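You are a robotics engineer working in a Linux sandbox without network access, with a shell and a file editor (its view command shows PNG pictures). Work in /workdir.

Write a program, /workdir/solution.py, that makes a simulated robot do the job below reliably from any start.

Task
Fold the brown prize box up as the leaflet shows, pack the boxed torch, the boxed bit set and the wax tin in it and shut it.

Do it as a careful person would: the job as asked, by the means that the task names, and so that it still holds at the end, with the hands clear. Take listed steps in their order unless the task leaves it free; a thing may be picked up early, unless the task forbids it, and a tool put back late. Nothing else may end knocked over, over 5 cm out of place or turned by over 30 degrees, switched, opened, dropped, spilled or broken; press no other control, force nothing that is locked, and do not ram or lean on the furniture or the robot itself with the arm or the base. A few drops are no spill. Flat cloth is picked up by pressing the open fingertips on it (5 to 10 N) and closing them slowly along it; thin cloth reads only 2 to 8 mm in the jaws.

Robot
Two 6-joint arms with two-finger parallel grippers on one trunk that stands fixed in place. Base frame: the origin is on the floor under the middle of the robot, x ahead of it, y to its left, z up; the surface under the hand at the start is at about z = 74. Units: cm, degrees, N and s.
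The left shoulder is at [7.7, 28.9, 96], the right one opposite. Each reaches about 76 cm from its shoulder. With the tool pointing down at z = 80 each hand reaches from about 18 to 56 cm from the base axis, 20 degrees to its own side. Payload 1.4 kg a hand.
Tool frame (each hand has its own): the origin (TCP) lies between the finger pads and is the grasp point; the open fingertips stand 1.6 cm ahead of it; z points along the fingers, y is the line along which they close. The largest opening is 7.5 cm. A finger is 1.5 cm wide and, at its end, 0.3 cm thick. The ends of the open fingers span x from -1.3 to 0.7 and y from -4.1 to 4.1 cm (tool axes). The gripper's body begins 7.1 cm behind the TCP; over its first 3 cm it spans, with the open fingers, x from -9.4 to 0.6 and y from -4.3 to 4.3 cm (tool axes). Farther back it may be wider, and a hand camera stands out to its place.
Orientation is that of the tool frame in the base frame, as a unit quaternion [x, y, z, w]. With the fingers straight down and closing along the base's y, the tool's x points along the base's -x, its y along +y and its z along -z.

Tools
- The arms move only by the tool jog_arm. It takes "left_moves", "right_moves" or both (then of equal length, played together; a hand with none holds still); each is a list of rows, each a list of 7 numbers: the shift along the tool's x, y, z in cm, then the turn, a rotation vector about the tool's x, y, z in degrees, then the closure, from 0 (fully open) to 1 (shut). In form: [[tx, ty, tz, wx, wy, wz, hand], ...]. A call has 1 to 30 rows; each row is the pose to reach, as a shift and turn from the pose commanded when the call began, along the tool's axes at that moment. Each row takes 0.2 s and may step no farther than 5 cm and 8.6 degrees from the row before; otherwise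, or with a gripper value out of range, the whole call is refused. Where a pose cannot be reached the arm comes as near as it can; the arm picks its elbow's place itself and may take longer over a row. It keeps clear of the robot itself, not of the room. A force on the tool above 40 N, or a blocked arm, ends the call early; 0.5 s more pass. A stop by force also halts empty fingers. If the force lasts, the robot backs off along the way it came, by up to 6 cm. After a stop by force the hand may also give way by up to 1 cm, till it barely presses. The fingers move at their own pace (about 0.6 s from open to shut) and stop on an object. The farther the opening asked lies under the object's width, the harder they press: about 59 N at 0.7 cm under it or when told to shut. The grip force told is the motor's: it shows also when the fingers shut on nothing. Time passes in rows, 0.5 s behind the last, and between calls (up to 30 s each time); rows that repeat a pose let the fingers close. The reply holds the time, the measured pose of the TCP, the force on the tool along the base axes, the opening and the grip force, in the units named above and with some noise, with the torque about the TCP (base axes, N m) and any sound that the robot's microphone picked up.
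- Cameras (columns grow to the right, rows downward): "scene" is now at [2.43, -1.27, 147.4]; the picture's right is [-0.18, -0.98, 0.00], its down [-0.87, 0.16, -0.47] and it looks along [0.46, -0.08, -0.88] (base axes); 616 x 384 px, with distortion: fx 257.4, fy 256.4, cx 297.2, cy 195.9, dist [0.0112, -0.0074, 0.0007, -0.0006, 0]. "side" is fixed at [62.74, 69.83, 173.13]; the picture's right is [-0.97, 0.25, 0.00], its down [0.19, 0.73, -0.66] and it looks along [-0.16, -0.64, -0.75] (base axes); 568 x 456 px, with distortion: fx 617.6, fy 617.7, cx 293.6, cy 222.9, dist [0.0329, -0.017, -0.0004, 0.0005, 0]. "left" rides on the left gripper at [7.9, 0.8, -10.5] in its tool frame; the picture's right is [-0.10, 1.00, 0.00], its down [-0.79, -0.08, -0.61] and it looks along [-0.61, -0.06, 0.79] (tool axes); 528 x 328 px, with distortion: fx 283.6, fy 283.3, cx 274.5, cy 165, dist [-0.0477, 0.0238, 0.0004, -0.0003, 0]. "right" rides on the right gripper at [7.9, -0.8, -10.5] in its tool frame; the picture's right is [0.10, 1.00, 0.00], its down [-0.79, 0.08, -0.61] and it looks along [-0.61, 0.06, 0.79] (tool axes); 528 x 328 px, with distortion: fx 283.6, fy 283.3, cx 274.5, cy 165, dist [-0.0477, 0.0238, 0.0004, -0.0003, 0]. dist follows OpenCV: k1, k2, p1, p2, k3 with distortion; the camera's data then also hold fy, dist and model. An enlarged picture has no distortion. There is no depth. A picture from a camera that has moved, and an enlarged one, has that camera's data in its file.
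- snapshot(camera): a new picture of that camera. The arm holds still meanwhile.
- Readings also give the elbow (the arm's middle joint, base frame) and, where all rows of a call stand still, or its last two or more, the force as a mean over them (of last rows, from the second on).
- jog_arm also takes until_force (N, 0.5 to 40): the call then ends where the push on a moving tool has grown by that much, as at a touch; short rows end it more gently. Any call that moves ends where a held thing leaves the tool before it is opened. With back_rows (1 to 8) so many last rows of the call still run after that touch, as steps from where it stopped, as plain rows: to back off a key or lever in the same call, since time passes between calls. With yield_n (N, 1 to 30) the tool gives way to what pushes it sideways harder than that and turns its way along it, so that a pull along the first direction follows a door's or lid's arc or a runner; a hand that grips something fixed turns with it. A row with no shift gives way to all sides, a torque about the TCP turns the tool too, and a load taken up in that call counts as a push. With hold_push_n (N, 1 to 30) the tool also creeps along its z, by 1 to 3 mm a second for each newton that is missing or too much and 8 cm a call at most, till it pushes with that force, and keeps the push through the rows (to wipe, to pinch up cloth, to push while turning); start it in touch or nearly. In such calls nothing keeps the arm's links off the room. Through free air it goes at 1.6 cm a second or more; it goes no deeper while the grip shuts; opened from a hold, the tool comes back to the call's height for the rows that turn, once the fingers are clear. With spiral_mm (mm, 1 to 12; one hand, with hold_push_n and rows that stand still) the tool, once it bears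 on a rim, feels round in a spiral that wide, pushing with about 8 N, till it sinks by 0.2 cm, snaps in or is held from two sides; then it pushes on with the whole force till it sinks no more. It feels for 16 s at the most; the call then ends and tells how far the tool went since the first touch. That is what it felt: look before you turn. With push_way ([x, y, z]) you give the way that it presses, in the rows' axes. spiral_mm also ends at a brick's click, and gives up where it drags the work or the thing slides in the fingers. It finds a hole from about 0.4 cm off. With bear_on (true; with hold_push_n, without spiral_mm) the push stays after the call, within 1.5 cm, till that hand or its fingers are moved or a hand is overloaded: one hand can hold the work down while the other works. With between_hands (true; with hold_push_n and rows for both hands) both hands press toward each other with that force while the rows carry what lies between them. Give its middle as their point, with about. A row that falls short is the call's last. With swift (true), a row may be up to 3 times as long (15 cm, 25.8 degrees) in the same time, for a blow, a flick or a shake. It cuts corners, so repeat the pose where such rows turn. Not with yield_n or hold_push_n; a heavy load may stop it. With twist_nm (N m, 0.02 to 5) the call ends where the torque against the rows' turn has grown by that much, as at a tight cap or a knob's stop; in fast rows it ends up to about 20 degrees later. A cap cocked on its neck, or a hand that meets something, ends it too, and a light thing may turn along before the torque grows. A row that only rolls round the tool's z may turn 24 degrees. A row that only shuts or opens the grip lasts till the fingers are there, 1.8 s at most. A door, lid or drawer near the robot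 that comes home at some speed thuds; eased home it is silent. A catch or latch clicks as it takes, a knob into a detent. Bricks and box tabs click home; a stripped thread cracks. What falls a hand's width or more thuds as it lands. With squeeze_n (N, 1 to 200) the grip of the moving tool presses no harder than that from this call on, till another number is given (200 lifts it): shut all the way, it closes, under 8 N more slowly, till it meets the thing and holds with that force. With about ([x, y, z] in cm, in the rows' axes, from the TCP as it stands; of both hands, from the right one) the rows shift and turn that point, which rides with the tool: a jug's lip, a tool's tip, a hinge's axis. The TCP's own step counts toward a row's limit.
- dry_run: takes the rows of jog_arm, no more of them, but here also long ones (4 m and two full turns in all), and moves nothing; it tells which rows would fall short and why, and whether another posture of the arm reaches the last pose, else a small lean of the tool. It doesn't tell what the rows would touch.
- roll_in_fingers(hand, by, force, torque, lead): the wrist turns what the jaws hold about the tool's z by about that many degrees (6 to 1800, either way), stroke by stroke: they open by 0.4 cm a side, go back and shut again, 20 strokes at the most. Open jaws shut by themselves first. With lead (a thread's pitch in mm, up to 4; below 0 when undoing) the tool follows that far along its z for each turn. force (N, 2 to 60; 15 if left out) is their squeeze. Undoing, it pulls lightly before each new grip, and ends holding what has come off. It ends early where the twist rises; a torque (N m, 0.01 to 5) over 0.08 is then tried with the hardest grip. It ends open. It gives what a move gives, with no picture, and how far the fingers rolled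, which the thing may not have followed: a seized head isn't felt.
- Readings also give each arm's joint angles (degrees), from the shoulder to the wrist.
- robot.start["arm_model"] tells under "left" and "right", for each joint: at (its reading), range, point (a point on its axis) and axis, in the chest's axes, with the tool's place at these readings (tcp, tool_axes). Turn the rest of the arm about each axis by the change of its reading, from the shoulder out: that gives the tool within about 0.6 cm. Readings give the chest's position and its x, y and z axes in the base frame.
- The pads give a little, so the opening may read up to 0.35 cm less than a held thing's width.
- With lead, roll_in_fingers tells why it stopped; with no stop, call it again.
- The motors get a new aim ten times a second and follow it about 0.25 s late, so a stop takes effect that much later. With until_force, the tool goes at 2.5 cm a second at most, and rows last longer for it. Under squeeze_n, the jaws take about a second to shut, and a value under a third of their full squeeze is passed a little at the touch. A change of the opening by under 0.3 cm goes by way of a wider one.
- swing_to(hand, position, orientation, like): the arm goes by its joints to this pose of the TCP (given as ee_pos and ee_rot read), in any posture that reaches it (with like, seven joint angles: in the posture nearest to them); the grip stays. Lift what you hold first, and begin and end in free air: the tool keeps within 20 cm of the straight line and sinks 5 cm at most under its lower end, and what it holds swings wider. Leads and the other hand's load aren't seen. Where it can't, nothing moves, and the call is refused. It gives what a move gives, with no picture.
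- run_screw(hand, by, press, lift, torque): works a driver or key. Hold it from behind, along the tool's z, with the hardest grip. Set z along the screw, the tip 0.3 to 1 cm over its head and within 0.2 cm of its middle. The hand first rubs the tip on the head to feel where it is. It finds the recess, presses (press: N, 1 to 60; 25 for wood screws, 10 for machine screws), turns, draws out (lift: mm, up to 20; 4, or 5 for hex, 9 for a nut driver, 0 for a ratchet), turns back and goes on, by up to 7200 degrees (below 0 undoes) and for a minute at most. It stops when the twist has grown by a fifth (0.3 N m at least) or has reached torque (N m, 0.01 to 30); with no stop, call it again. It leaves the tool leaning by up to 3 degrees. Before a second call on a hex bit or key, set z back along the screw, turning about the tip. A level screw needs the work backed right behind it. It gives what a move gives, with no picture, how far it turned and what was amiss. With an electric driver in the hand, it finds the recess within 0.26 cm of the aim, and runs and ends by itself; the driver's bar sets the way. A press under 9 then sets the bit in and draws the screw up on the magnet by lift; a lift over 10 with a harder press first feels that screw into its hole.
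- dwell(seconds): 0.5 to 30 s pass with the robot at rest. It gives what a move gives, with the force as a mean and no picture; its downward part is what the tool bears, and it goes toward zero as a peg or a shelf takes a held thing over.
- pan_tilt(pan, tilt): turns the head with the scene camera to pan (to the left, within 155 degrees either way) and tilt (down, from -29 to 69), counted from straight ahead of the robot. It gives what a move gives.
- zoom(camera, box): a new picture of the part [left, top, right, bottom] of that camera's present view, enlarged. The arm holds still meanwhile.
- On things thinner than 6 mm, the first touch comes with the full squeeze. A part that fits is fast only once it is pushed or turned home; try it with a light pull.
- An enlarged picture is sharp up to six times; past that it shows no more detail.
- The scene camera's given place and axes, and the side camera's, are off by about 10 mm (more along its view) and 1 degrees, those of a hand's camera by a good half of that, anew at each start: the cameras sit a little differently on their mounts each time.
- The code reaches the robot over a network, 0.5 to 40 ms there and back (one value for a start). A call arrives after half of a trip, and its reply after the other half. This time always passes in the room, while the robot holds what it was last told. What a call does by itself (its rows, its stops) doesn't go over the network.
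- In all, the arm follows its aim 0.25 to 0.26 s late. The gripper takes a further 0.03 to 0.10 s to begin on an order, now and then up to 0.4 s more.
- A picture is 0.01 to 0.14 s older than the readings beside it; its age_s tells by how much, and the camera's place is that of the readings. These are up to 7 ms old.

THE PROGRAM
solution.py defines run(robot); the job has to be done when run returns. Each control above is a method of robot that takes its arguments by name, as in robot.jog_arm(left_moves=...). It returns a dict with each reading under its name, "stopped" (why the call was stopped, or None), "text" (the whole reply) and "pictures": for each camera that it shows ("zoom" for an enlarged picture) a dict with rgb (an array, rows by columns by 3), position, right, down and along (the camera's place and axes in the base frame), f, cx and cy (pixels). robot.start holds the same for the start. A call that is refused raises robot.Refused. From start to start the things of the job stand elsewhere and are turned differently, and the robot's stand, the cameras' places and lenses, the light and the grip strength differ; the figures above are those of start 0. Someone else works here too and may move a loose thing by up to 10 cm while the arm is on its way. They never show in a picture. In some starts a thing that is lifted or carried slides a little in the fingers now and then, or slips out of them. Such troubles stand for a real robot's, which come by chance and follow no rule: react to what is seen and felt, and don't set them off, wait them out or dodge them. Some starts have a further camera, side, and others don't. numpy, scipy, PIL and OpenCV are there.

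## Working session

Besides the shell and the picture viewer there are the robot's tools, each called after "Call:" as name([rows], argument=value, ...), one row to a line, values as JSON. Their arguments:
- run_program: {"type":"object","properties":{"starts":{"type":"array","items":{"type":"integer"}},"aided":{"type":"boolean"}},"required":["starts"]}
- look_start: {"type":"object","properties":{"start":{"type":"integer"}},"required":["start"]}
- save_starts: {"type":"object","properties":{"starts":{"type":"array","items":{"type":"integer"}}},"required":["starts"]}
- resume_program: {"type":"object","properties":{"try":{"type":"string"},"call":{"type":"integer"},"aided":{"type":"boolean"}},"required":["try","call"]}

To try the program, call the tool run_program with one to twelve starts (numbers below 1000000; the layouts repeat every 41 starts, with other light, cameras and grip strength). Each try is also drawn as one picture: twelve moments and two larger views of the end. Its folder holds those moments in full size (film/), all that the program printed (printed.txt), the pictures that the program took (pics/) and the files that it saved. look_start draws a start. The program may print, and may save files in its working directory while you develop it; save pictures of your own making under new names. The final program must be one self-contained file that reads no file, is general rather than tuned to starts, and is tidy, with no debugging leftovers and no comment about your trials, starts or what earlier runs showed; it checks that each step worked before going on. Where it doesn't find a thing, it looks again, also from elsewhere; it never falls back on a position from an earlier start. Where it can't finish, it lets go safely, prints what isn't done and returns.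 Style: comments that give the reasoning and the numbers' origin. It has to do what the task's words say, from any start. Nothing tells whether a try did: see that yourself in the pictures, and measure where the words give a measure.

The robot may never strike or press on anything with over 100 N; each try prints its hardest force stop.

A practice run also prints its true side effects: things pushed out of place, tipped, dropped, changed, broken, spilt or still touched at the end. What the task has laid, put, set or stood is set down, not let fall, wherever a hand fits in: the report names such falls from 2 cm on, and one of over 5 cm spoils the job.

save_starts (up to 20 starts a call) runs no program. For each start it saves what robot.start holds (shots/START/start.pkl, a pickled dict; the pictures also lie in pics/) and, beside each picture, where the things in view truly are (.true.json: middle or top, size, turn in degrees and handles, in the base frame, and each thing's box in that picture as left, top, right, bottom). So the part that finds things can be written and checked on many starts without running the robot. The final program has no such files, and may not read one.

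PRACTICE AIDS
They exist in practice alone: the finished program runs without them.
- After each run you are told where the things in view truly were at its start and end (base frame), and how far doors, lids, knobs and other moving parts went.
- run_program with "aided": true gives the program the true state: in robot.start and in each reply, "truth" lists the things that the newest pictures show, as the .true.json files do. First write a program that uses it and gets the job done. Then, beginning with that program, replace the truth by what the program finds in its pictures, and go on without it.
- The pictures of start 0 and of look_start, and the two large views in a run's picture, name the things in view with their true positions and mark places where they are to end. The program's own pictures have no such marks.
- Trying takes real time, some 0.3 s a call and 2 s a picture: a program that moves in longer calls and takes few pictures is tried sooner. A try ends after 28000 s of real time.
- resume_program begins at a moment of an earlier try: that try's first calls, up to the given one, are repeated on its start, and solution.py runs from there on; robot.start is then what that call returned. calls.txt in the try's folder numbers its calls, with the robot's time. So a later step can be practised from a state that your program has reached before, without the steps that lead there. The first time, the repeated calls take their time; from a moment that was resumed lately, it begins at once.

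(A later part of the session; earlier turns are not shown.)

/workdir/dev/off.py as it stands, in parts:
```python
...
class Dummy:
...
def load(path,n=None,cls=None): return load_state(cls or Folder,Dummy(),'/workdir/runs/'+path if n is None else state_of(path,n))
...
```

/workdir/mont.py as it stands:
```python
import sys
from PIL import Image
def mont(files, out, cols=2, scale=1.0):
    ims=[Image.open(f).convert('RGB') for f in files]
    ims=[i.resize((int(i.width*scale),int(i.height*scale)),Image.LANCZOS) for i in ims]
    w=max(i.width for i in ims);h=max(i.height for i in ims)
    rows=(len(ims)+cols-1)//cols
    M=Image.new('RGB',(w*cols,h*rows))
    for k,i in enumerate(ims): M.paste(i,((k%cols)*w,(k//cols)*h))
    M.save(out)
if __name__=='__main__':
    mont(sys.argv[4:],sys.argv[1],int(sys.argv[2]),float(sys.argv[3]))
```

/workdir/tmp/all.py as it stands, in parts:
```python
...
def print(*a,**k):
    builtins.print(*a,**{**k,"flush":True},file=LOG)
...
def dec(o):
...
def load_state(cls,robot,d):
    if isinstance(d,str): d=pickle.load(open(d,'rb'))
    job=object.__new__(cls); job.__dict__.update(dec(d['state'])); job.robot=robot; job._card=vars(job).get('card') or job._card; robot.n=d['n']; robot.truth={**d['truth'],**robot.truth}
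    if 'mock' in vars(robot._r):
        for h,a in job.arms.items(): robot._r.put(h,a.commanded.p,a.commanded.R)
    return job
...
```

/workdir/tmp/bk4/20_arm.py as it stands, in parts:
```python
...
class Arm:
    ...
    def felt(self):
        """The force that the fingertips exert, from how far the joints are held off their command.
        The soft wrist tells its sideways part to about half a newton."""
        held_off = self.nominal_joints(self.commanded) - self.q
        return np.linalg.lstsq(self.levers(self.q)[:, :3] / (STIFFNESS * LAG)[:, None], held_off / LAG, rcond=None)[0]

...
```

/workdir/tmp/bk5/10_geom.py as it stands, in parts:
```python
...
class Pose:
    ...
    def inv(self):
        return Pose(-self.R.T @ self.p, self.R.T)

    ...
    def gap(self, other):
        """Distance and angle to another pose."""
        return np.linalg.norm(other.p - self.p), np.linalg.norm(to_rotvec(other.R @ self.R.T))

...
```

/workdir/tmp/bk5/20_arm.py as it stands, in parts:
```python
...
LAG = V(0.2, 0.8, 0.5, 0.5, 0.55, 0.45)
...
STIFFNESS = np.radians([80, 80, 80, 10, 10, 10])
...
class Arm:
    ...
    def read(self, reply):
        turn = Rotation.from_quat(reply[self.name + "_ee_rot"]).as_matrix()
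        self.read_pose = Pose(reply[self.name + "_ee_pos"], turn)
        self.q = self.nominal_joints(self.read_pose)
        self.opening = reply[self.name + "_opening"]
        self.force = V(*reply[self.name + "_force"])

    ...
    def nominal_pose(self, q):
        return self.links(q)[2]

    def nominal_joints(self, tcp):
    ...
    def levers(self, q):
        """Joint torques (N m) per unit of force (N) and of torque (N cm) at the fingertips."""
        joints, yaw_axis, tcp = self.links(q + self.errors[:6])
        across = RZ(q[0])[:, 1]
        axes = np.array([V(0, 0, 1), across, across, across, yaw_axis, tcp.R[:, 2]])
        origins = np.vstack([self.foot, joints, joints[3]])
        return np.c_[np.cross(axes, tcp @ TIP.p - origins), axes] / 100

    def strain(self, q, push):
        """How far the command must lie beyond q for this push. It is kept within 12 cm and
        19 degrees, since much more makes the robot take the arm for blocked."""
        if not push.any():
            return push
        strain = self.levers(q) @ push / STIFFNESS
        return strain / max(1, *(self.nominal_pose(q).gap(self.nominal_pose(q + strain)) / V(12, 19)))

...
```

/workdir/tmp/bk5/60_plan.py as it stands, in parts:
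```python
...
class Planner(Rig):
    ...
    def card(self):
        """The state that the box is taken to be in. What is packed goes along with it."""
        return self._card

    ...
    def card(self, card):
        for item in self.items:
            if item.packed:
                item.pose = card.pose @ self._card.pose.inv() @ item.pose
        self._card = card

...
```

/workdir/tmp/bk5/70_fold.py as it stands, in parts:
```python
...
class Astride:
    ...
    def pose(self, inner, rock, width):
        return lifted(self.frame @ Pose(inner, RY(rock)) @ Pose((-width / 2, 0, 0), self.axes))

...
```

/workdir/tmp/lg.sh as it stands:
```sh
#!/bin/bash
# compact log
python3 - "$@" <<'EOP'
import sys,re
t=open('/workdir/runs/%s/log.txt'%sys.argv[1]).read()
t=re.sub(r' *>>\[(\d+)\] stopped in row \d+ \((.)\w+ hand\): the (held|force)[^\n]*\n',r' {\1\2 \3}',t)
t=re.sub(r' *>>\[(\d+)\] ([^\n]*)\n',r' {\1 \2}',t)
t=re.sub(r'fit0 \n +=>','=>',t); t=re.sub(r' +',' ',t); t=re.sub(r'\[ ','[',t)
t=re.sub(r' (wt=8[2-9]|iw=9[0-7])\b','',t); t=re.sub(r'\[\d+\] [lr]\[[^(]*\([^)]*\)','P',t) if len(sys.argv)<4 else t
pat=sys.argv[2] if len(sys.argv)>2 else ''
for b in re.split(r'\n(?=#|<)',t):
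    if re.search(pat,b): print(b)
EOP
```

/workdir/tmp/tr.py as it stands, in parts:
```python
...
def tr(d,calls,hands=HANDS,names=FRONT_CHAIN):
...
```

```bash
cd /workdir && bash tmp/lg.sh 079_start19 'room|move|crease|near side' | cut -c1-900; echo;  bash tmp/lg.sh 079_start17 'room|crease|bend near side|ear|roll|back wall' | cut -c1-700
```

```text
cal left 178/0.4 129/0.3 94/0.7 71/0.3 83/0.4 127/0.3 146/0.7 174/0.7 122/0.3 134/0.4 154/0.5 133/0.4 [0.5 0.4 0.7 1. -0.5 -0.9 1. 0.1 -0.2]
=> [37 64s] (36.5,-17.6,-20.3) T (36.5,-17.6,-20.3) 
cal right 130/0.7 104/0.4 87/0.7 79/0.4 143/0.3 126/0.4 124/0.4 62/0.7 105/0.3 164/0.4 81/0.5 [0.1 0.7 1. 2.5 0.8 -2.5 2.1 0.2 -0.4]
=> [64 115s] (36.5,-17.6,-20.3) T (36.5,-17.6,-20.3) 
room [55.05 7.31 74. ] 3.825329990645765 [22.7 -17.46 74. ] -0.17467000935423505 -52.22528393901448 24.60923037570103
<0.83 r[-9 0]z[-1 0]> #65 move to (38.0,-16.0,0.0) <1.00 l[-4 3]z[0 0] r[0 -19]z[0 0]> => [74 134s] (38.7,-16.3,-10.8) T (38.7,-16.3,-10.7) 
#74 lift near side <0.82 r[-9 0]z[-1 0]> | sq:0/6.7 9:20/6.6 | sq:5/6.7 14:34/6.4 | sq:14/6.4 14:43/6.0 => [103 186s] (38.8,-16.4,-10.6) ns=19 T (38.9,-16.4,-10.7) 
<0.39 r[-10 0]z[-2 -3]> #104 move to (38.0,-16.0,0.0) <1.00 l[-5 3]z[0 0] r[0 -19]z[0 0]> => [113 206s] (38.5,-16.4,-5.7) T (38.5,-16.4,-5.6) 
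#113 bend near side <0.47 r[-10 2]z[-3 -3]> {118r force} {121r held}0.38:66e-0.3,0.0 0.2:136e0.4,0.0 => [130 242s] (38.5,-16.3,-6.3) ns=79 T (38.6,-16.3,-6.4) 
#211 crease inner wall <0.26 l[-2 15]z[0 1] r[4 -6]z[1 -6]> (-22, -30, -7):0e0.1,-0.0 |:4,2,1e0.2,-0.4 {219 stopped in row 8 (left hand): the arm was blocked (hand on something outside); the commanded pose is now the measured one}TROUBLE Trouble a move was stopped (stopped in row 8 (left hand): the arm was blocked (hand on something outside); the commanded pose is
P ns=78 fs=76 ffe=85 fbe=-5
=> [229 466s] (36.2,-16.5,-3.0) T (36.0,-16.4,-2.6) ns=78 fs=76 ffe=85 fbe=-5 
#229 crease inner wall <0.19 l[-2 13]z[0 1] r[4 -6]z[0 -6]> (-14, -30, -4):0e-0.0,0.1 |:4,2,2e0.2,-0.3 {240 stopped in row 5 (left hand): the arm was blocked (hand on something outside); the commanded pose is now the measured one}TROUBLE Trouble a move was stopped (stopped in row 5 (left hand): the arm was blocked (hand on something outside); the commanded pose is
P ns=78 fs=76 ffe=85 fbe=-5
=> [250 502s] (36.2,-16.5,-2.5) T (36.1,-16.4,-2.6) ns=78 fs=76 ffe=85 fbe=-5 
#250 crease inner wall <0.11 l[0 15]z[0 1] r[4 -6]z[0 -6]> (-22, -30, -7):0e0.1,-0.1 |:3,1,1e0.1,-0.6 {261 stopped in row 8 (left hand): the arm was blocked (hand on something outside); the commanded pose is now the measured one}TROUBLE Trouble a move was stopped (stopped in row 8 (left hand): the arm was blocked (hand on something outside); the commanded pose is
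P ns=78 fs=76 ffe=85 fbe=-5
=> [271 537s] (36.1,-16.4,-2.2) T (36.0,-16.3,-2.0) ns=78 fs=76 ffe=85 fbe=-5 


cal left 172/0.7 129/0.7 122/0.2 101/0.4 114/0.5 102/0.4 141/0.5 181/0.4 152/0.5 115/0.3 147/0.3 130/0.3 [0.6 0.2 1.4 -0.6 0.8 1.2 -2.2 -1.5 -0.2]
=> [36 59s] (40.6,-7.0,3.3) T (40.6,-7.0,3.3) 
cal right 116/0.9 108/0.7 83/0.6 64/0.8 87/0.3 77/0.6 128/0.5 139/0.3 103/1.2 132/0.5 79/0.3 142/0.4 [0.6 0.2 1.1 2.7 0.6 5.4 0.2 -1.4 -0.4]
=> [63 114s] (40.6,-7.0,3.3) T (40.6,-7.0,3.3) 
room [58.54 9.42 74. ] 1.3016289114934632 [26.3 -7.32 74. ] 1.3016289114934634 -47 23.385325022341284
#73 lift near side <0.81 r[-9 0]z[-1 0]> | sq:0/6.7 9:20/6.4 | sq:5/6.5 14:33/6.2 | sq:15/6.0 14:43/5.7 => [99 179s] (39.5,-10.8,-1.0) ns=19 T (39.6,-10.8,-1.2) 
#99 bend near side <0.33 r[-10 0]z[-2 -5]> {103r force}TROUBLE Trouble a move was stopped (stopped in row 4 (right hand): the force on the tool passed its limit at 40 N (the readings are from
P 
=> [111 196s] (39.5,-10.8,-1.0) T (39.6,-10.8,-1.2) 
#111 bend near side <0.21 r[-10 -2]z[-3 0]> 0.3:69e-0.1,-0.0 0.25:125e0.2,-0.1 => [122 227s] (39.6,-10.7,-1.5) ns=72 T (39.7,-10.7,-1.7) 
#122 bend near side <0.71 r[-11 0]z[-3 0] l[5 14]z[0 0]> held:137,e-0.3,0.1 => [133 254s] (39.6,-10.7,-1.4) ns=80 T (39.7,-10.7,-1.7) 
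#170 bend near front ear <0.69 r[-9 11]z[-1 -3] l[5 14]z[2 5]> held:144,81e-0.2,-0.0 => [182 363s] (37.6,-10.6,-1.7) nfe=82 T (37.7,-10.7,-1.9) 
#182 bend far front ear <0.43 l[9 11]z[1 3] r[-5 -18]z[0 0]> held:101,79e0.0,-0.0 => [193 392s] (37.7,-10.7,-1.8) ffe=56 T (37.7,-10.7,-1.9) 
#193 bend far front ear <0.66 l[7 11]z[-2 2] r[5 -18]z[0 0]> held:149,74e0.0,-0.5 => [204 418s] (37.7,-10.7,-1.9) fs=77 ffe=85 T (37.7,-10.7,-1.9) fs=74 
#204 crease inner wall <0.24 l[-2 15]z[0 1] r[5 -6]z[1 -6]> (-22, -30, -7):0e0.1,0.0 |:4,2,2e0.3,-0.3 |:-0,0,0e6.7,3.1 |:4,3,2e0.4,-0.1 |:10,10,9e0.7,0.3 |:12,11,10e0.7,0.3 |:21,12,11e0.3,-0.4 :89,7,5e0.5,0.7 :19,11,88e0.2,-0.2 => [230 475s] (37.6,-10.7,-1.0) fw=43 wt=4 iw=47 ns=77 fs=74 T (37.6,-10.7,-1.0) wt=2 iw=50 
#230 roll front wall <0.77 l[-4 7]z[-6 0] r[7 7]z[0 0]> <0.85 l[-4 13]z[0 6] r[-4 -4]z[-2 -6]> :90,5,65,90e-0.2,-0.2 0:89,6,85,89,78e-0.5,-0.5 0:91,8,91,92,78/3.6 4:91,15,103,92,80/3.4 5:89,18,113,89,82/2.8 6:89,23,115,89,83/2.4 {251l held} {253 stopped (left hand): the held thing left the tool; the commanded pose is now the measured one}5:91,50,122,90,87/1.2 {255l held} {256 stopped (left hand): the held thing left the tool; the commanded pose is now the measured one} {266l held} {267 stopped (left hand): the held thing left the tool; the commanded pose is now the measured one}0.8:90,69,111e0.1,0.2 0.8:90,70,110e-0.0,0.2 {280 heard: click, click}=> [287 563s] (37.8,-10.8,-1.5) fw=90 wt=90 n
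#295 bend near back ear <0.59 r[-9 -11]z[0 0] l[5 7]z[6 5]> held:146,90e-0.1,0.3 => [307 615s] (35.1,-7.3,15.2) nbe=84 T (35.1,-7.3,15.1) 
#307 bend far back ear <0.38 r[9 -11]z[0 0] l[-5 7]z[1 3]> held:102,89e-0.2,-0.2 => [318 650s] (35.1,-7.3,15.3) fbe=56 T (35.1,-7.3,15.3) 
#318 bend far back ear <0.64 r[7 -11]z[0 -3] l[-5 7]z[1 3]> held:157,89e0.2,-0.5 => [329 677s] (35.1,-7.3,15.4) fbe=90 T (35.1,-7.3,15.3) 
#329 lift near wing <0.83 r[-8 -19]z[-1 0]> | sq:0/6.4 9:26/6.2 | sq:9/6.6 14:47/6.0 => [349 715s] (35.1,-7.4,15.3) nW=16 T (35.1,-7.3,15.2) nW=22 
#349 bend near wing <0.59 r[-9 -19]z[-3 0]> 0.2:71e0.3,0.1 0.2:125e0.6,0.0 => [360 742s] (35.5,-7.3,15.2) nW=72 T (35.5,-7.3,15.2) 
#434 raise back wall <0.58 r[0 -28]z[0 -2] l[5 3]z[5 4]> :18,-1e0.0,-0.0 :18,-1e0.3,-0.2 :18,5e0.2,-0.2 :18,10e-0.0,0.1 :60,8e-0.3,-0.1 :79,7e0.0,-0.2 :91,15e-0.4,-0.1 P bw=91 l=15 nbe=90
=> [452 934s] (35.1,-7.0,13.3) bw=41 l=9 nbe=86 T (35.3,-7.1,15.3) bw=53 l=3 [33.2 14.4] [9. 19.] [19.6 20.6]
```

View /workdir/runs/079_start19/film.png

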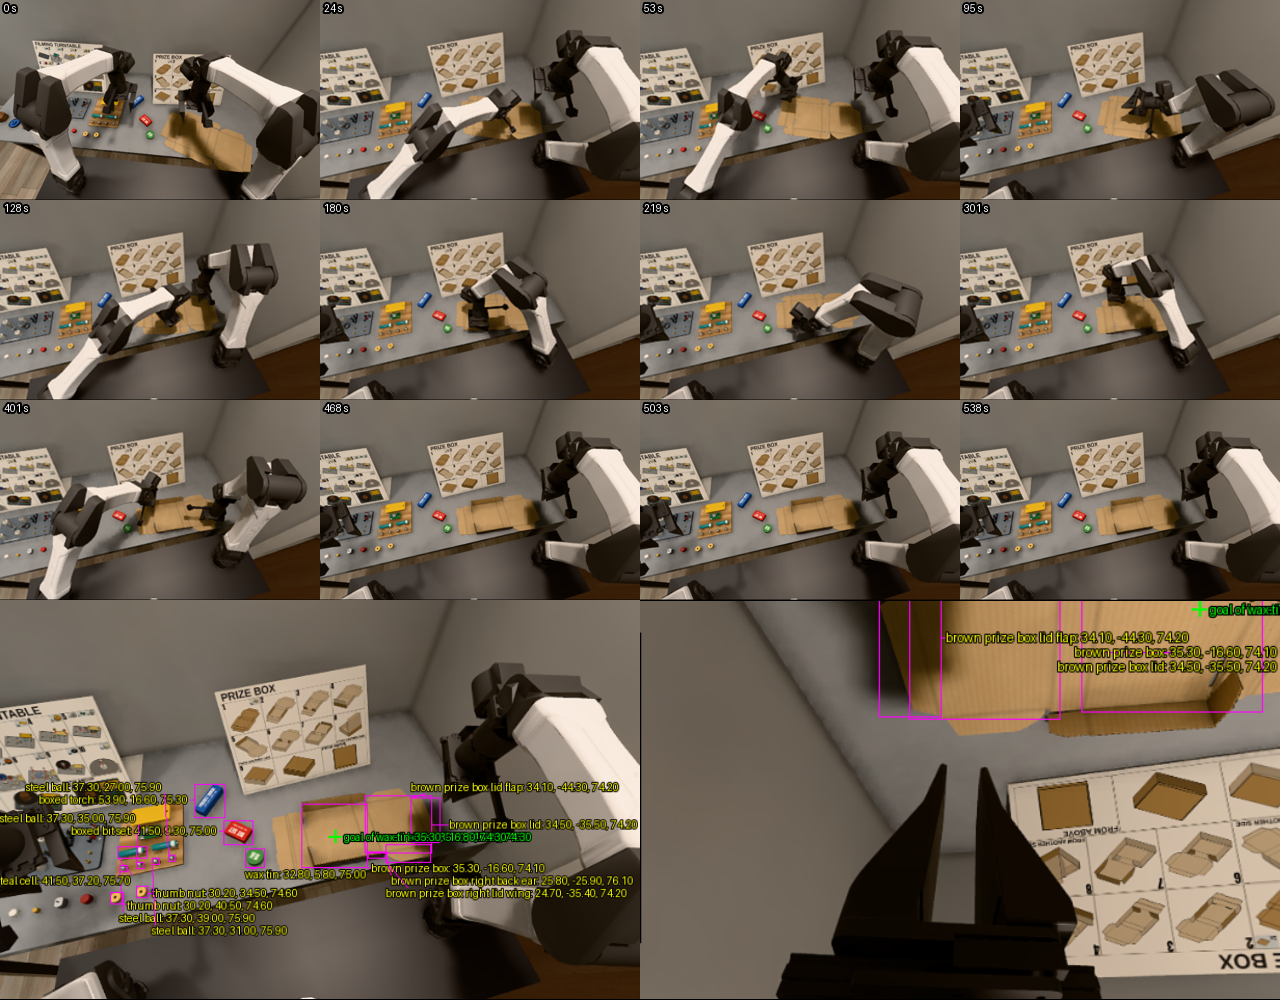

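```bash
cd /workdir && cat tmp/tr.py && OMP_NUM_THREADS=1 python tmp/tr.py 079_start19 "[217,218,219,239,240,260,261]" "['left']"; OMP_NUM_THREADS=1 python tmp/tr.py 079_start17 "[211,212,213,216,217,218]" "['left']"; sed -n 1,165p src/20_arm.py | sed -n '1,40p;105,160p'
```

```text
exec(open('/workdir/dev/off.py').read())
def tr(d,calls,hands=HANDS,names=FRONT_CHAIN):
    S=pickle.load(open(f'/workdir/runs/{d}/states.pkl','rb'))
    for n in calls:
        if n not in S: continue
        j=load_state(Job,Dummy(),S[n]); B=j.card.pose.inv(); T=S[n]['truth']
        out=[]
        for h in hands:
            a=j.arms[h]; t=B@a.tip
            out+=[h[0],(t@V(0,-a.opening/2,0)).round(1),(t@V(0,a.opening/2,0)).round(1) if a.opening>0.3 else '','o%.2f'%a.opening,'F',(B.R@a.felt).round().astype(int)]
        print(n,*out,*[round(T[TN(k)]['now']) for k in names] if T else '')
if __name__=='__main__': tr(sys.argv[1],eval(sys.argv[2]),*[eval(a) for a in sys.argv[3:]])

# ------------------------------------------------------------------ the arms
# Link lengths and joint ranges are those of robot.start["arm_model"]. Joints are counted
# here as: base turn, shoulder, elbow, wrist pitch, wrist yaw, roll.

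UPPER_ARM, FOREARM, WRIST_LINK = 26.4, V(24.5, 0, 6.0), 7.4
WRIST_TO_TCP = V(4.4, 0, 16.63)
FOREARM_BEND = atan2(FOREARM[2], FOREARM[0])
TOOL_AXES = np.array([[0, 0, 1.0], [0, 1, 0], [-1, 0, 0]])
# The elbow is kept 8 degrees short of straight, where the arm has no defined posture.
JOINT_RANGE = np.array([[-140, 140], [-88, 118], [FOREARM_BEND + 8, 175], [-88, 88], [-88, 88], [-118, 118]])
# All planning is for the point between the fingertips: 1.6 cm ahead, less what they give.
TIP = Pose((0, 0, 1.45))
FULL_OPENING = 7.5
# Friction leaves each joint this far behind its command, and gear play leaves each link
# this far behind its reading (degrees, measured in free air).
LAG = V(0.2, 0.8, 0.5, 0.5, 0.55, 0.45)
PLAY = V(0.16, 0.05, 0.02, 0.03, 0.05, 0.04)
# Torque per degree that a joint is held off its command (N m, from pressing on the table).
STIFFNESS = np.radians([80, 80, 80, 10, 10, 10])
# Spread of what the calibration finds: joint zeros, shift and tilt of the arm's foot,
# shift and turn of the camera on the hand, and errors of the two long links.
ARM_SPREAD = np.r_[1, 1, 1, 4, 3, 3, 2, 1, 0.5, 0.5, 1.5, [0.5] * 3, [0.4] * 3, 0.15, 0.15]


def joint_margin(q):
    return min((q - JOINT_RANGE[:, 0]).min(), (JOINT_RANGE[:, 1] - q).min())


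def in_range(q):
    return np.clip(q, JOINT_RANGE[:, 0] + 2, JOINT_RANGE[:, 1] - 2)


class Arm:
    """One arm's kinematics, both as the robot reckons them and as they truly are."""

    lost = False            # a stop has left the commanded pose uncertain

    def __init__(self, name, reply):
        self.name = name
        return V(0, 0, -0.008 * (q[2] - 85), 0.28 * on_pitch + 0.17 * np.tanh(10 * on_pitch),
                 0.12 * np.tanh(10 * on_yaw), 0)

    def true_tcp(self, q, errors):
        return self.stand(errors) @ self.links(q + errors[:6] + self.sag(q), errors[17:])[2]

    def true_camera(self, q, errors):
        return self.true_tcp(q, errors) @ self.mount.nudged(errors[11:17])

    def tip_at(self, q):
        return self.true_tcp(q, self.errors) @ TIP

    def joints_for(self, tip):
        """Joint angles that put the fingertips truly at this pose."""
        tcp = self.stand(self.errors).inv() @ tip @ TIP.inv()
        q = self.nominal_joints(tcp)
        q = self.nominal_joints(tcp.shifted(self.links(q)[2].p - self.links(q, self.errors[17:])[2].p))
        return q - self.errors[:6] - self.sag(q - self.errors[:6])

    @property
    def link_angles(self):
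        return self.q - PLAY * self.heading

    @property
    def tip(self):
        return self.tip_at(self.link_angles)

    @property
    def target(self):
        return self.tip_at(self.aim)

    def levers(self, q):
        """Joint torques (N m) per unit of force (N) and of torque (N cm) at the fingertips."""
        joints, yaw_axis, tcp = self.links(q + self.errors[:6])
        across = RZ(q[0])[:, 1]
        axes = np.array([V(0, 0, 1), across, across, across, yaw_axis, tcp.R[:, 2]])
        origins = np.vstack([self.foot, joints, joints[3]])
        return np.c_[np.cross(axes, tcp @ TIP.p - origins), axes] / 100

    def strain(self, q, push):
        """How far the command must lie beyond q for this push. It is kept within 12 cm and
        19 degrees, since much more makes the robot take the arm for blocked."""
        if not push.any():
            return push
        strain = self.levers(q) @ push / STIFFNESS
        return strain / max(1, *(self.nominal_pose(q).gap(self.nominal_pose(q + strain)) / V(12, 19)))

    def lead(self, q, push):
        """Take q as the next aim and return the pose to command for it, with friction allowed
        for and so that the fingertips exert `push` (force and torque) there."""
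        self.heading = np.clip(self.heading + (q - self.aim) / 0.1, -1, 1)
        self.aim, self.push = q, push
        return self.nominal_pose(q + (LAG + PLAY) * self.heading + self.trim + self.strain(q, push))
Traceback (most recent call last):
  File "/workdir/tmp/tr.py", line 12, in <module>
    if __name__=='__main__': tr(sys.argv[1],eval(sys.argv[2]),*[eval(a) for a in sys.argv[3:]])
                             ~~^^^^^^^^^^^^^^^^^^^^^^^^^^^^^^^^^^^^^^^^^^^^^^^^^^^^^^^^^^^^^^^^
  File "/workdir/tmp/tr.py", line 10, in tr
    out+=[h[0],(t@V(0,-a.opening/2,0)).round(1),(t@V(0,a.opening/2,0)).round(1) if a.opening>0.3 else '','o%.2f'%a.opening,'F',(B.R@a.felt).round().astype(int)]
                                                                                                                                    ^^^^^^
AttributeError: 'Arm' object has no attribute 'felt'
Traceback (most recent call last):
  File "/workdir/tmp/tr.py", line 12, in <module>
    if __name__=='__main__': tr(sys.argv[1],eval(sys.argv[2]),*[eval(a) for a in sys.argv[3:]])
                             ~~^^^^^^^^^^^^^^^^^^^^^^^^^^^^^^^^^^^^^^^^^^^^^^^^^^^^^^^^^^^^^^^^
  File "/workdir/tmp/tr.py", line 10, in tr
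    out+=[h[0],(t@V(0,-a.opening/2,0)).round(1),(t@V(0,a.opening/2,0)).round(1) if a.opening>0.3 else '','o%.2f'%a.opening,'F',(B.R@a.felt).round().astype(int)]
                                                                                                                                    ^^^^^^
AttributeError: 'Arm' object has no attribute 'felt'
```

```bash
cd /workdir && python - <<'EOF'
s=open('tmp/tr.py').read()
s=s.replace("def tr(","def felt(a):\n    return np.linalg.lstsq(a.levers(a.q)[:, :3] / (STIFFNESS * LAG)[:, None], (a.nominal_joints(a.commanded) - a.q) / LAG, rcond=None)[0]\ndef tr(")
s=s.replace("(B.R@a.felt).round().astype(int)]","(B.R@felt(a)).round().astype(int),'push',(B.R@a.push[:3]).round(),'q',a.q.round(),'aim',a.aim.round(),'gap',a.commanded.gap(a.read_pose).round(1)]")
open('tmp/tr.py','w').write(s)
EOF
OMP_NUM_THREADS=1 python tmp/tr.py 079_start19 "[217,218,219,239,240,260,261]" "['left']"; OMP_NUM_THREADS=1 python tmp/tr.py 079_start17 "range(210,220)" "['left']"; grep -n "^21[89]" runs/079_start19/calls.txt | cut -c1-300
```

```text
218:218 451.7 s jog_arm
219:219 454.3 s jog_armTraceback (most recent call last):
  File "/workdir/tmp/tr.py", line 14, in <module>
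    if __name__=='__main__': tr(sys.argv[1],eval(sys.argv[2]),*[eval(a) for a in sys.argv[3:]])
                             ~~^^^^^^^^^^^^^^^^^^^^^^^^^^^^^^^^^^^^^^^^^^^^^^^^^^^^^^^^^^^^^^^^
  File "/workdir/tmp/tr.py", line 12, in tr
    out+=[h[0],(t@V(0,-a.opening/2,0)).round(1),(t@V(0,a.opening/2,0)).round(1) if a.opening>0.3 else '','o%.2f'%a.opening,'F',(B.R@felt(a)).round().astype(int),'push',(B.R@a.push[:3]).round(),'q',a.q.round(),'aim',a.aim.round(),'gap',a.commanded.gap(a.read_pose).round(1)]
                                                                                                                                                                                                                                           ^^^^^^^^^^^^^^^^^^^^^^^^^^^^^^^^^^
AttributeError: 'tuple' object has no attribute 'round'. Did you mean: 'count'?
Traceback (most recent call last):
  File "/workdir/tmp/tr.py", line 14, in <module>
    if __name__=='__main__': tr(sys.argv[1],eval(sys.argv[2]),*[eval(a) for a in sys.argv[3:]])
                             ~~^^^^^^^^^^^^^^^^^^^^^^^^^^^^^^^^^^^^^^^^^^^^^^^^^^^^^^^^^^^^^^^^
  File "/workdir/tmp/tr.py", line 12, in tr
    out+=[h[0],(t@V(0,-a.opening/2,0)).round(1),(t@V(0,a.opening/2,0)).round(1) if a.opening>0.3 else '','o%.2f'%a.opening,'F',(B.R@felt(a)).round().astype(int),'push',(B.R@a.push[:3]).round(),'q',a.q.round(),'aim',a.aim.round(),'gap',a.commanded.gap(a.read_pose).round(1)]
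                                                                                                                                                                                                                                           ^^^^^^^^^^^^^^^^^^^^^^^^^^^^^^^^^^
AttributeError: 'tuple' object has no attribute 'round'. Did you mean: 'count'?
```

```bash
cd /workdir && sed -i 's/a.commanded.gap(a.read_pose).round(1)/np.round(a.commanded.gap(a.read_pose),1)/' tmp/tr.py
OMP_NUM_THREADS=1 python tmp/tr.py 079_start19 "[217,218,219,239,240,260,261]" "['left']" 2>&1 | tail -8; OMP_NUM_THREADS=1 python tmp/tr.py 079_start17 "range(210,220)" "['left']" 2>&1 | tail
```

```text
217 l [-2.6 10.9  0.8] [-2.3 15.9  0.1] o5.09 F [  0 -13  -4] push [ -0. -13.  -4.] q [-45.  51.  83.  40.  -7. -36.] aim [-44.  51.  82.  40.  -6. -35.] gap [ 7.9 16.1] 0 0 0
218 l [-2.6 11.   1.6] [-2.3 16.   0.9] o5.08 F [ 0 -9  3] push [ -0. -10.   0.] q [-45.  50.  82.  42.  -7. -36.] aim [-44.  50.  82.  43.  -6. -35.] gap [ 7.7 15.1] 4 2 1
219 l [-3.1 11.9  2.5] [-2.7 16.9  2.2] o4.98 F [  1 -12  -3] push [ -0. -10.  -0.] q [-51.  35. 106.  19.  11. -41.] aim [-51.  35. 106.  16.  10. -41.] gap [ 9.5 20. ] 0 1 1
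239 l [-2.4  8.5  1.6] [-1.9 15.9  1. ] o7.50 F [ 0 -9  2] push [ -0. -10.   0.] q [-47.  53.  76.  46.  -3. -38.] aim [-47.  53.  76.  47.  -3. -37.] gap [ 7.7 14.9] 4 2 2
240 l [-2.8  9.1  2.7] [-2.2 16.6  2.4] o7.48 F [  0 -12  -2] push [ -0. -10.  -0.] q [-51.  42.  92.  32.   7. -41.] aim [-51.  42.  93.  31.   6. -41.] gap [ 8.9 18.8] 0 1 1
260 l [-0.3 11.   1.4] [ 0.  16.   0.7] o5.06 F [ 0 -9  3] push [ -0. -10.   0.] q [-43.  53.  76.  44.  -6. -35.] aim [-43.  53.  76.  45.  -6. -34.] gap [ 7.4 14.5] 3 1 1
261 l [-0.7 11.7  2.7] [-0.3 16.7  2.3] o4.98 F [  1 -12  -3] push [ -0. -10.  -0.] q [-49.  37. 102.  20.  10. -40.] aim [-49.  37. 102.  18.   9. -40.] gap [ 9.  18.9] 0 1 1
210 l [-2.7 12.3  1.1] [-2.3 17.3  0.5] o5.05 F [0 1 1] push [0. 0. 0.] q [-32.  49.  87.  42.  -8. -26.] aim [-32.  48.  87.  42.  -8. -26.] gap [0.5 0.7] 0 0 0
211 l [-2.5 12.4  1.1] [-2.1 17.4  0.5] o5.05 F [1 1 3] push [0. 0. 0.] q [-32.  49.  87.  42.  -8. -26.] aim [-32.  48.  87.  42.  -8. -26.] gap [1.  1.3] 0 0 0
212 l [-2.5 12.2  1.3] [-2.  17.2  0.7] o5.05 F [0 0 2] push [0. 0. 0.] q [-32.  48.  87.  42.  -8. -26.] aim [-32.  48.  87.  42.  -8. -26.] gap [1.2 1.5] 0 0 0
213 l [-2.3 10.7  0.8] [-1.9 15.8  0.1] o5.15 F [  0 -13  -4] push [  0. -13.  -4.] q [-34.  50.  85.  41.  -9. -28.] aim [-33.  50.  85.  41.  -8. -27.] gap [ 7.2 15.1] 0 0 0
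214 l [-2.3 10.8  1.7] [-2.  15.8  1. ] o5.12 F [ 0 -9  3] push [  0. -10.   0.] q [-34.  49.  85.  43.  -9. -29.] aim [-34.  48.  85.  44.  -8. -27.] gap [ 6.9 13.6] 4 2 2
215 l [-1.4  4.3  6.6] [-0.6  9.   4.9] o5.05 F [ 1 -1 -1] push [  0. -10.  -0.] q [-41.  31. 110.   5.  -4. -36.] aim [-39.  32. 112.  14.   4. -33.] gap [0.6 1.2] 0 0 0
216 l [-2.4 12.1  3.1] [-2.  17.1  2.4] o5.05 F [0 0 2] push [0. 0. 0.] q [-32.  46.  86.  44.  -8. -26.] aim [-32.  46.  86.  44.  -8. -26.] gap [0.4 0.8] 0 0 0
217 l [-2.5 10.7  0.9] [-2.1 15.8  0.1] o5.15 F [  0 -13  -5] push [  0. -13.  -4.] q [-34.  50.  86.  41.  -9. -29.] aim [-33.  50.  85.  41.  -8. -27.] gap [ 7.2 15. ] 0 0 0
218 l [-2.5 10.8  1.9] [-2.2 15.8  1.1] o5.12 F [ 0 -9  3] push [  0. -10.   0.] q [-34.  49.  85.  43.  -9. -29.] aim [-34.  48.  85.  44.  -8. -27.] gap [ 6.9 13.4] 4 3 2
219 l [-2.6 10.2  3.4] [-2.2 15.2  2.7] o5.12 F [  1 -10  -2] push [  0. -10.  -0.] q [-39.  32. 111.  14.   3. -34.] aim [-39.  32. 112.  14.   4. -33.] gap [ 6.9 14.2] 10 10 9
```

```bash
cd /workdir && grep -l "was blocked" runs/*/log.txt | tr '\n' ' '; cat > tmp/bl.py <<'EOF'
exec(open('/workdir/dev/off.py').read())
import re
rows=[]
for d in sorted(glob.glob('/workdir/runs/0[67]*/')):
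    try: S=pickle.load(open(d+'states.pkl','rb')); log=open(d+'log.txt').read()
    except Exception: continue
    stopped={int(n):w for n,w in re.findall(r'>>\[(\d+)\] stopped([^\n]*)',log)}
    for n,s in S.items():
        A=dec(s['state']['arms'])
        for h,a in A.items():
            if not a.push.any(): continue
            st=a.strain(a.aim,a.push); g=a.nominal_pose(a.aim).gap(a.nominal_pose(a.aim+st))
            w=stopped.get(n,'')
            if 'blocked' in w and h in w:
                p=dec(S[n-1]['state']['arms'])[h] if n-1 in S else a
                print('BLOCK',d[-12:],n,h,w[:12],st.round(1),np.round(g,1),'from',p.strain(p.aim,p.push).round(1),'dq',(a.aim-p.aim).round())
            elif not w: rows.append([*abs(st),*g])
R=np.array(rows); print(len(R)); print(np.percentile(R,[90,99,99.8,100],axis=0).round(1))
EOF
OMP_NUM_THREADS=1 python tmp/bl.py 2>&1 | tail -20
```

```text
runs/070_start2/log.txt runs/079_start19/log.txt BLOCK /070_start2/ 494 left  in row 3 (l [ 0.   5.   3.2 10.2  5.   2. ] [10.5 19. ] from [0.  3.8 2.4 7.7 3.7 1.5] dq [ 0.  0. -0.  0. -0.  0.]
BLOCK /070_start2/ 757 left  in row 2 (l [ 0.3  8.3  4.4  1.  13.5  2.9] [11.4 19. ] from [ 0.   6.4  3.3  1.5 12.2  2.7] dq [-2.  1. -6.  8.  8. -1.]
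BLOCK 079_start19/ 219 left  in row 8 (l [ -2.2  -0.9  -2.2 -10.8  -7.4  -2.6] [ 8.1 16.5] from [-2.1 -1.  -1.8 -9.6 -7.7 -2.5] dq [ -6. -15.  25. -27.  16.  -6.]
BLOCK 079_start19/ 240 left  in row 5 (l [ -2.1  -0.9  -2.1 -11.2  -7.2  -2.6] [ 8.  16.4] from [ -2.1  -1.   -1.8 -10.2  -7.5  -2.5] dq [ -4. -11.  17. -17.  10.  -4.]
BLOCK 079_start19/ 261 left  in row 8 (l [ -2.3  -0.9  -2.1 -10.6  -7.5  -2.6] [ 8.1 16.3] from [-2.2 -1.  -1.7 -9.5 -7.8 -2.5] dq [ -6. -16.  26. -28.  15.  -6.]
2222
[[ 1.3  6.6  3.7  7.5  9.9  2.3  9.1 15.4]
 [ 2.8  9.1  4.9 11.5 15.5  3.3 12.  19. ]
 [ 2.9  9.5  5.2 12.9 18.1  4.7 12.1 19. ]
 [ 3.2  9.5  5.2 14.2 18.1  4.7 12.1 19. ]]
```

```bash
cd /workdir && ls runs/079_start19/pics | wc -l; ls runs/079_start19/pics | tail -32 | tr '\n' ' '; ls runs/079_start19/peek* | tr '\n' ' '; sed -n 216,224p runs/079_start19/calls.txt; grep -n "def resync" -A8 src/20_arm.py
```

```text
150
232_scene.json 232_scene.png 235_zoom.json 235_zoom.png 243_zoom.json 243_zoom.png 244_scene.json 244_scene.png 247_zoom.json 247_zoom.png 253_zoom.json 253_zoom.png 262_zoom.json 262_zoom.png 263_scene.json 263_scene.png 266_zoom.json 266_zoom.png 275_zoom.json 275_zoom.png 284_zoom.json 284_zoom.png 285_scene.json 285_scene.png 288_zoom.json 288_zoom.png 297_zoom.json 297_zoom.png 306_zoom.json 306_zoom.png 307_scene.json 307_scene.png runs/079_start19/peek_0220.png runs/079_start19/peek_0241.png runs/079_start19/peek_0262.png 216 448.4 s jog_arm
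217 450.3 s jog_arm
218 451.7 s jog_arm
219 454.3 s jog_arm
220 454.4 s zoom
221 455.9 s jog_arm
222 457.9 s jog_arm
223 459.4 s jog_arm
224 461.4 s jog_arm
58:    def resync(self):
59-        """After a stop the robot takes the measured pose as the commanded one."""
60-        self.commanded, self.aim, self.lost = self.read_pose, self.q.copy(), True
61-        self.trim, self.push = np.zeros(6), np.zeros(6)
62-
63-    def links(self, q, stretch=(0, 0)):
64-        """Shoulder, elbow, wrist joint and wrist centre, the wrist's yaw axis, and the TCP."""
65-        R = RZ(q[0])
66-        shoulder = self.foot + 2 * R[:, 0]
```

```bash
cd /workdir && python mont.py tmp/m.png 2 0.9 runs/079_start19/peek_0220.png runs/079_start19/peek_0241.png
```

```text
(no output)
```

View /workdir/runs/079_start19/peek_0220.png

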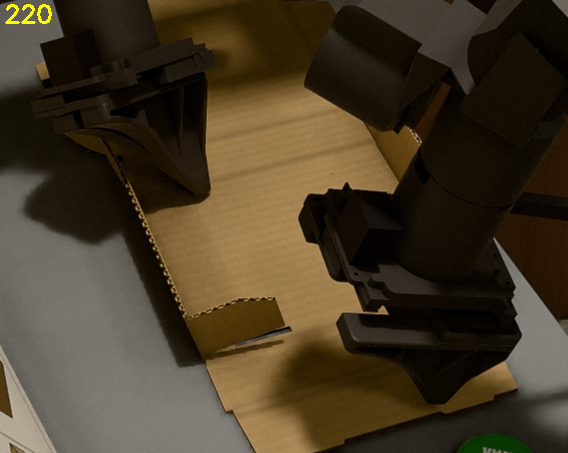

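```bash
cd /workdir && cat > tmp/q.py <<'EOF'
exec(open('/workdir/dev/off.py').read())
for d,ns in (('079_start19',(216,217,218,219,220,239,240,260,261)),('079_start17',(212,213,214,218,219,220))):
    S=pickle.load(open(f'/workdir/runs/{d}/states.pkl','rb'))
    for n in ns:
        T=S[n]['truth']; j=load_state(Job,Dummy(),S[n]); B=j.card.pose.inv()
        print(n,*[(k[16:],T[k]['centre'],T[k].get('tilt')) for k in ('brown prize box','brown prize box front wall','brown prize box inner wall')],(B@j.arms['right'].tip).p.round(1))
EOF
OMP_NUM_THREADS=1 python tmp/q.py
```

```text
216 ('', [35.4, -16.6, 74.1], 0) ('front wall', [36.0, -6.9, 74.2], None) ('inner wall', [36.3, -2.2, 74.2], None) [ 4.5 -6.3  0.1]
217 ('', [35.3, -16.6, 74.1], 0) ('front wall', [35.9, -6.9, 74.2], None) ('inner wall', [36.2, -2.2, 74.2], None) [ 4.5 -6.3  0.1]
218 ('', [35.3, -16.6, 74.1], 0) ('front wall', [35.9, -6.9, 74.3], None) ('inner wall', [36.2, -2.2, 74.7], None) [ 4.5 -6.3  0.1]
219 ('', [35.3, -16.7, 74.2], 0) ('front wall', [35.8, -6.9, 74.2], None) ('inner wall', [36.1, -2.2, 74.2], None) [ 4.2 -6.1  0.7]
220 ('', [35.3, -16.7, 74.2], 0) ('front wall', [35.8, -6.9, 74.2], None) ('inner wall', [36.1, -2.2, 74.2], None) [ 4.2 -6.1  0.7]
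239 ('', [35.3, -16.7, 74.1], 0) ('front wall', [35.8, -7.0, 74.3], None) ('inner wall', [36.0, -2.3, 74.8], None) [ 4.3 -6.2  0.2]
240 ('', [35.3, -16.7, 74.2], 0) ('front wall', [35.8, -7.0, 74.2], None) ('inner wall', [36.0, -2.2, 74.2], None) [ 4.2 -6.1  0.7]
260 ('', [35.4, -16.7, 74.1], 0) ('front wall', [35.8, -6.9, 74.3], None) ('inner wall', [36.0, -2.2, 74.6], None) [ 4.3 -6.2  0.1]
261 ('', [35.3, -16.6, 74.2], 0) ('front wall', [35.7, -6.9, 74.2], None) ('inner wall', [35.9, -2.2, 74.2], None) [ 4.1 -6.   0.7]
212 ('', [39.5, -10.1, 74.1], 0) ('front wall', [40.0, -0.4, 74.2], None) ('inner wall', [40.2, 4.4, 74.2], None) [ 4.3 -6.2 -0. ]
213 ('', [39.5, -10.1, 74.1], 0) ('front wall', [39.9, -0.4, 74.2], None) ('inner wall', [40.2, 4.4, 74.2], None) [ 4.4 -6.2 -0.1]
214 ('', [39.5, -10.1, 74.1], 0) ('front wall', [39.9, -0.4, 74.3], None) ('inner wall', [40.1, 4.3, 74.8], None) [ 4.4 -6.2 -0.1]
218 ('', [39.4, -10.1, 74.1], 0) ('front wall', [39.8, -0.4, 74.3], None) ('inner wall', [40.0, 4.3, 74.9], None) [ 4.3 -6.2 -0.1]
219 ('', [39.4, -10.1, 74.1], 0) ('front wall', [39.8, -0.5, 74.5], None) ('inner wall', [39.9, 3.9, 76.1], None) [ 4.3 -6.2 -0.1]
220 ('', [39.4, -10.2, 74.1], 0) ('front wall', [39.8, -0.5, 74.6], None) ('inner wall', [39.9, 3.8, 76.4], None) [ 4.3 -6.2 -0.1]
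```

```bash
cd /workdir && cat > tmp/bl.py <<'EOF'
exec(open('/workdir/dev/off.py').read())
import re
rows=[]
for d in sorted(glob.glob('/workdir/runs/0[67]*/')):
    try: S=pickle.load(open(d+'states.pkl','rb')); log=open(d+'log.txt').read()
    except Exception: continue
    stopped={int(n):w for n,w in re.findall(r'>>\[(\d+)\] stopped([^\n]*)',log)}
    for n,s in S.items():
        A=dec(s['state']['arms'])
        for h,a in A.items():
            if not a.push.any() or n-1 not in S: continue
            w=stopped.get(n,''); p=dec(S[n-1]['state']['arms'])[h]
            g=a.commanded.gap(a.read_pose); dq=a.nominal_joints(a.commanded)-a.q
            e=a.commanded.p-a.read_pose.p; mv=a.commanded.p-p.commanded.p
            row=[int(d.split('/')[-2][:3]),n,*g,np.linalg.norm(a.push[:3]),*dq[1:5],np.linalg.norm(e[:2]),*p.commanded.gap(a.commanded)]
            if 'blocked' in w and h in w: print('BLOCK',np.round(row,1))
            elif not w: rows.append(row)
R=np.array(rows)
print('run n gap ang F dq1..4 lateral move turn')
for t,k in (('ang',R[:,3]),('lat',R[:,9]),('-pitch',-R[:,7]),('turn*gap',np.minimum(R[:,11],R[:,3]))): print(t); print(R[np.argsort(-k)[:4]].round(1))
EOF
OMP_NUM_THREADS=1 python tmp/bl.py 2>&1 | tail -30
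```

```text
BLOCK [ 70.  494.   14.   26.8  19.2   4.6   4.1  16.4   9.7  11.    2.6   4.7]
BLOCK [ 70.  757.   16.4  28.6  27.   11.6   5.4   1.4  22.6  10.7   2.9  11.7]
BLOCK [ 79.  219.    9.5  20.   10.3  -2.   -1.4 -14.2  -7.5   8.3   2.2  22.3]
BLOCK [ 79.  240.    8.9  18.8  10.3  -1.8  -1.3 -13.3  -7.7   8.1   1.8  14.1]
BLOCK [ 79.  261.    9.   18.9  10.3  -1.8  -1.2 -13.2  -8.    7.9   2.4  21.9]
run n gap ang F dq1..4 lateral move turn
ang
[[ 70.  682.   13.3  24.9  28.    7.8   5.2   8.3  12.7  11.2   0.    0. ]
 [ 70.  683.   13.2  24.9  28.    7.8   5.2   8.4  12.7  11.2   0.    0. ]
 [ 70.  685.   13.2  24.9  28.    7.5   5.2   8.7  12.7  11.3   0.    0. ]
 [ 70.  684.   13.2  24.9  28.    7.6   5.2   8.6  12.7  11.2   0.    0. ]]
lat
[[ 70.  686.   13.2  24.9  28.    7.4   5.3   8.7  12.7  11.3   0.    0. ]
 [ 70.  685.   13.2  24.9  28.    7.5   5.2   8.7  12.7  11.3   0.    0. ]
 [ 70.  684.   13.2  24.9  28.    7.6   5.2   8.6  12.7  11.2   0.    0. ]
 [ 70.  682.   13.3  24.9  28.    7.8   5.2   8.3  12.7  11.2   0.    0. ]]
-pitch
[[ 73.  309.    8.6  17.9  14.9   0.6  -2.2 -13.7  -9.3   8.5   9.2  17.3]
 [ 79.  238.    8.2  16.8  14.2   1.   -2.3 -13.4  -8.3   8.    9.3  17.2]
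 [ 74.  252.    7.3  15.7  13.2   0.6  -1.7 -12.8  -7.4   7.2   9.3  17.1]
 [ 73.  310.    9.4  19.6  14.2  -2.3  -2.2 -12.6  -9.8   8.6   4.5   1.9]]
turn*gap
[[ 70.  493.   10.1  19.1  12.    3.2   3.3  11.4   6.9   7.9   7.   27.4]
 [ 70.  569.   11.8  19.2  28.    8.8   4.1  -1.3 -15.4   6.9  11.7  19. ]
 [ 70.  643.   11.8  18.9  28.    8.9   3.9  -1.4 -15.    6.7  11.8  19. ]
 [ 70.  559.   11.9  18.6  28.    8.9   4.4  -1.9 -14.7   6.9  11.7  19. ]]
```

```bash
cd /workdir && grep -o "stopped[^>]*blocked[^;]*" runs/070_start2/log.txt; sed -i '$d' tmp/bl.py && cat >> tmp/bl.py <<'EOF'
A=R[R[:,2]>7.5]; print(A[np.argsort(A[:,4])[:9]].round(1))
A=R[(R[:,2]>6.5)&(R[:,11]>9)&(R[:,10]<4)]; print(len(A)); print(A[np.argsort(-A[:,2])[:6]].round(1))
EOF
OMP_NUM_THREADS=1 python tmp/bl.py 2>&1 | tail -17
```

```text
stopped in row 3 (left hand): the arm was blocked (hand on something outside)
stopped (stopped in row 3 (left hand): the arm was blocked (hand on something outside)
stopped in row 2 (left hand): the arm was blocked (hand on something outside)
stopped (stopped in row 2 (left hand): the arm was blocked (hand on something outside)
run n gap ang F dq1..4 lateral move turn
[[ 79.  239.    7.7  14.9  10.1  -2.1  -2.5  -8.7  -6.8   6.8   3.5   2.2]
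 [ 79.  218.    7.7  15.1  10.1  -2.2  -2.7  -8.5  -7.2   6.7   3.4   1.9]
 [ 70.  669.    8.6  16.8  12.    4.3   2.8   5.6  11.7   6.3   4.7  24.2]
 [ 70.  589.    9.1  15.6  12.    5.6   2.6   3.8  10.9   5.7   5.8  25.2]
 [ 70.  751.    8.7  15.6  12.    5.3   3.1   0.3  13.4   5.    4.2  23.4]
 [ 70.  493.   10.1  19.1  12.    3.2   3.3  11.4   6.9   7.9   7.   27.4]
 [ 70.  515.    9.1  15.4  12.    5.8   2.6   4.2  10.    5.8   5.9  25.4]
 [ 73.  264.    8.8  18.   14.2  -1.9  -2.4 -10.5 -10.7   7.9   4.6   3.2]
 [ 73.  311.    9.4  19.4  14.2  -2.2  -2.3 -12.4  -9.8   8.6   0.    0. ]]
24
[[ 70.  595.   13.5  23.6  27.    8.9   4.4   5.1  15.5   9.5   0.8   9.3]
 [ 70.  521.   13.4  23.3  27.    8.9   4.5   5.2  14.8   9.5   0.7   9.1]
 [ 79.  147.   10.5  18.5  20.8   4.7   3.9   9.5  -2.1   8.8   2.9  13.2]
 [ 79.  141.   10.5  17.7  21.3   5.6   4.4   7.   -4.2   8.4   2.3   9.7]
 [ 70.  132.    9.4  15.4  21.3   6.2   4.3   3.5   6.6   7.4   2.4   9.8]
 [ 70.  138.    9.3  14.6  20.8   6.2   4.6   2.6   5.9   7.2   3.7  12.7]]
```

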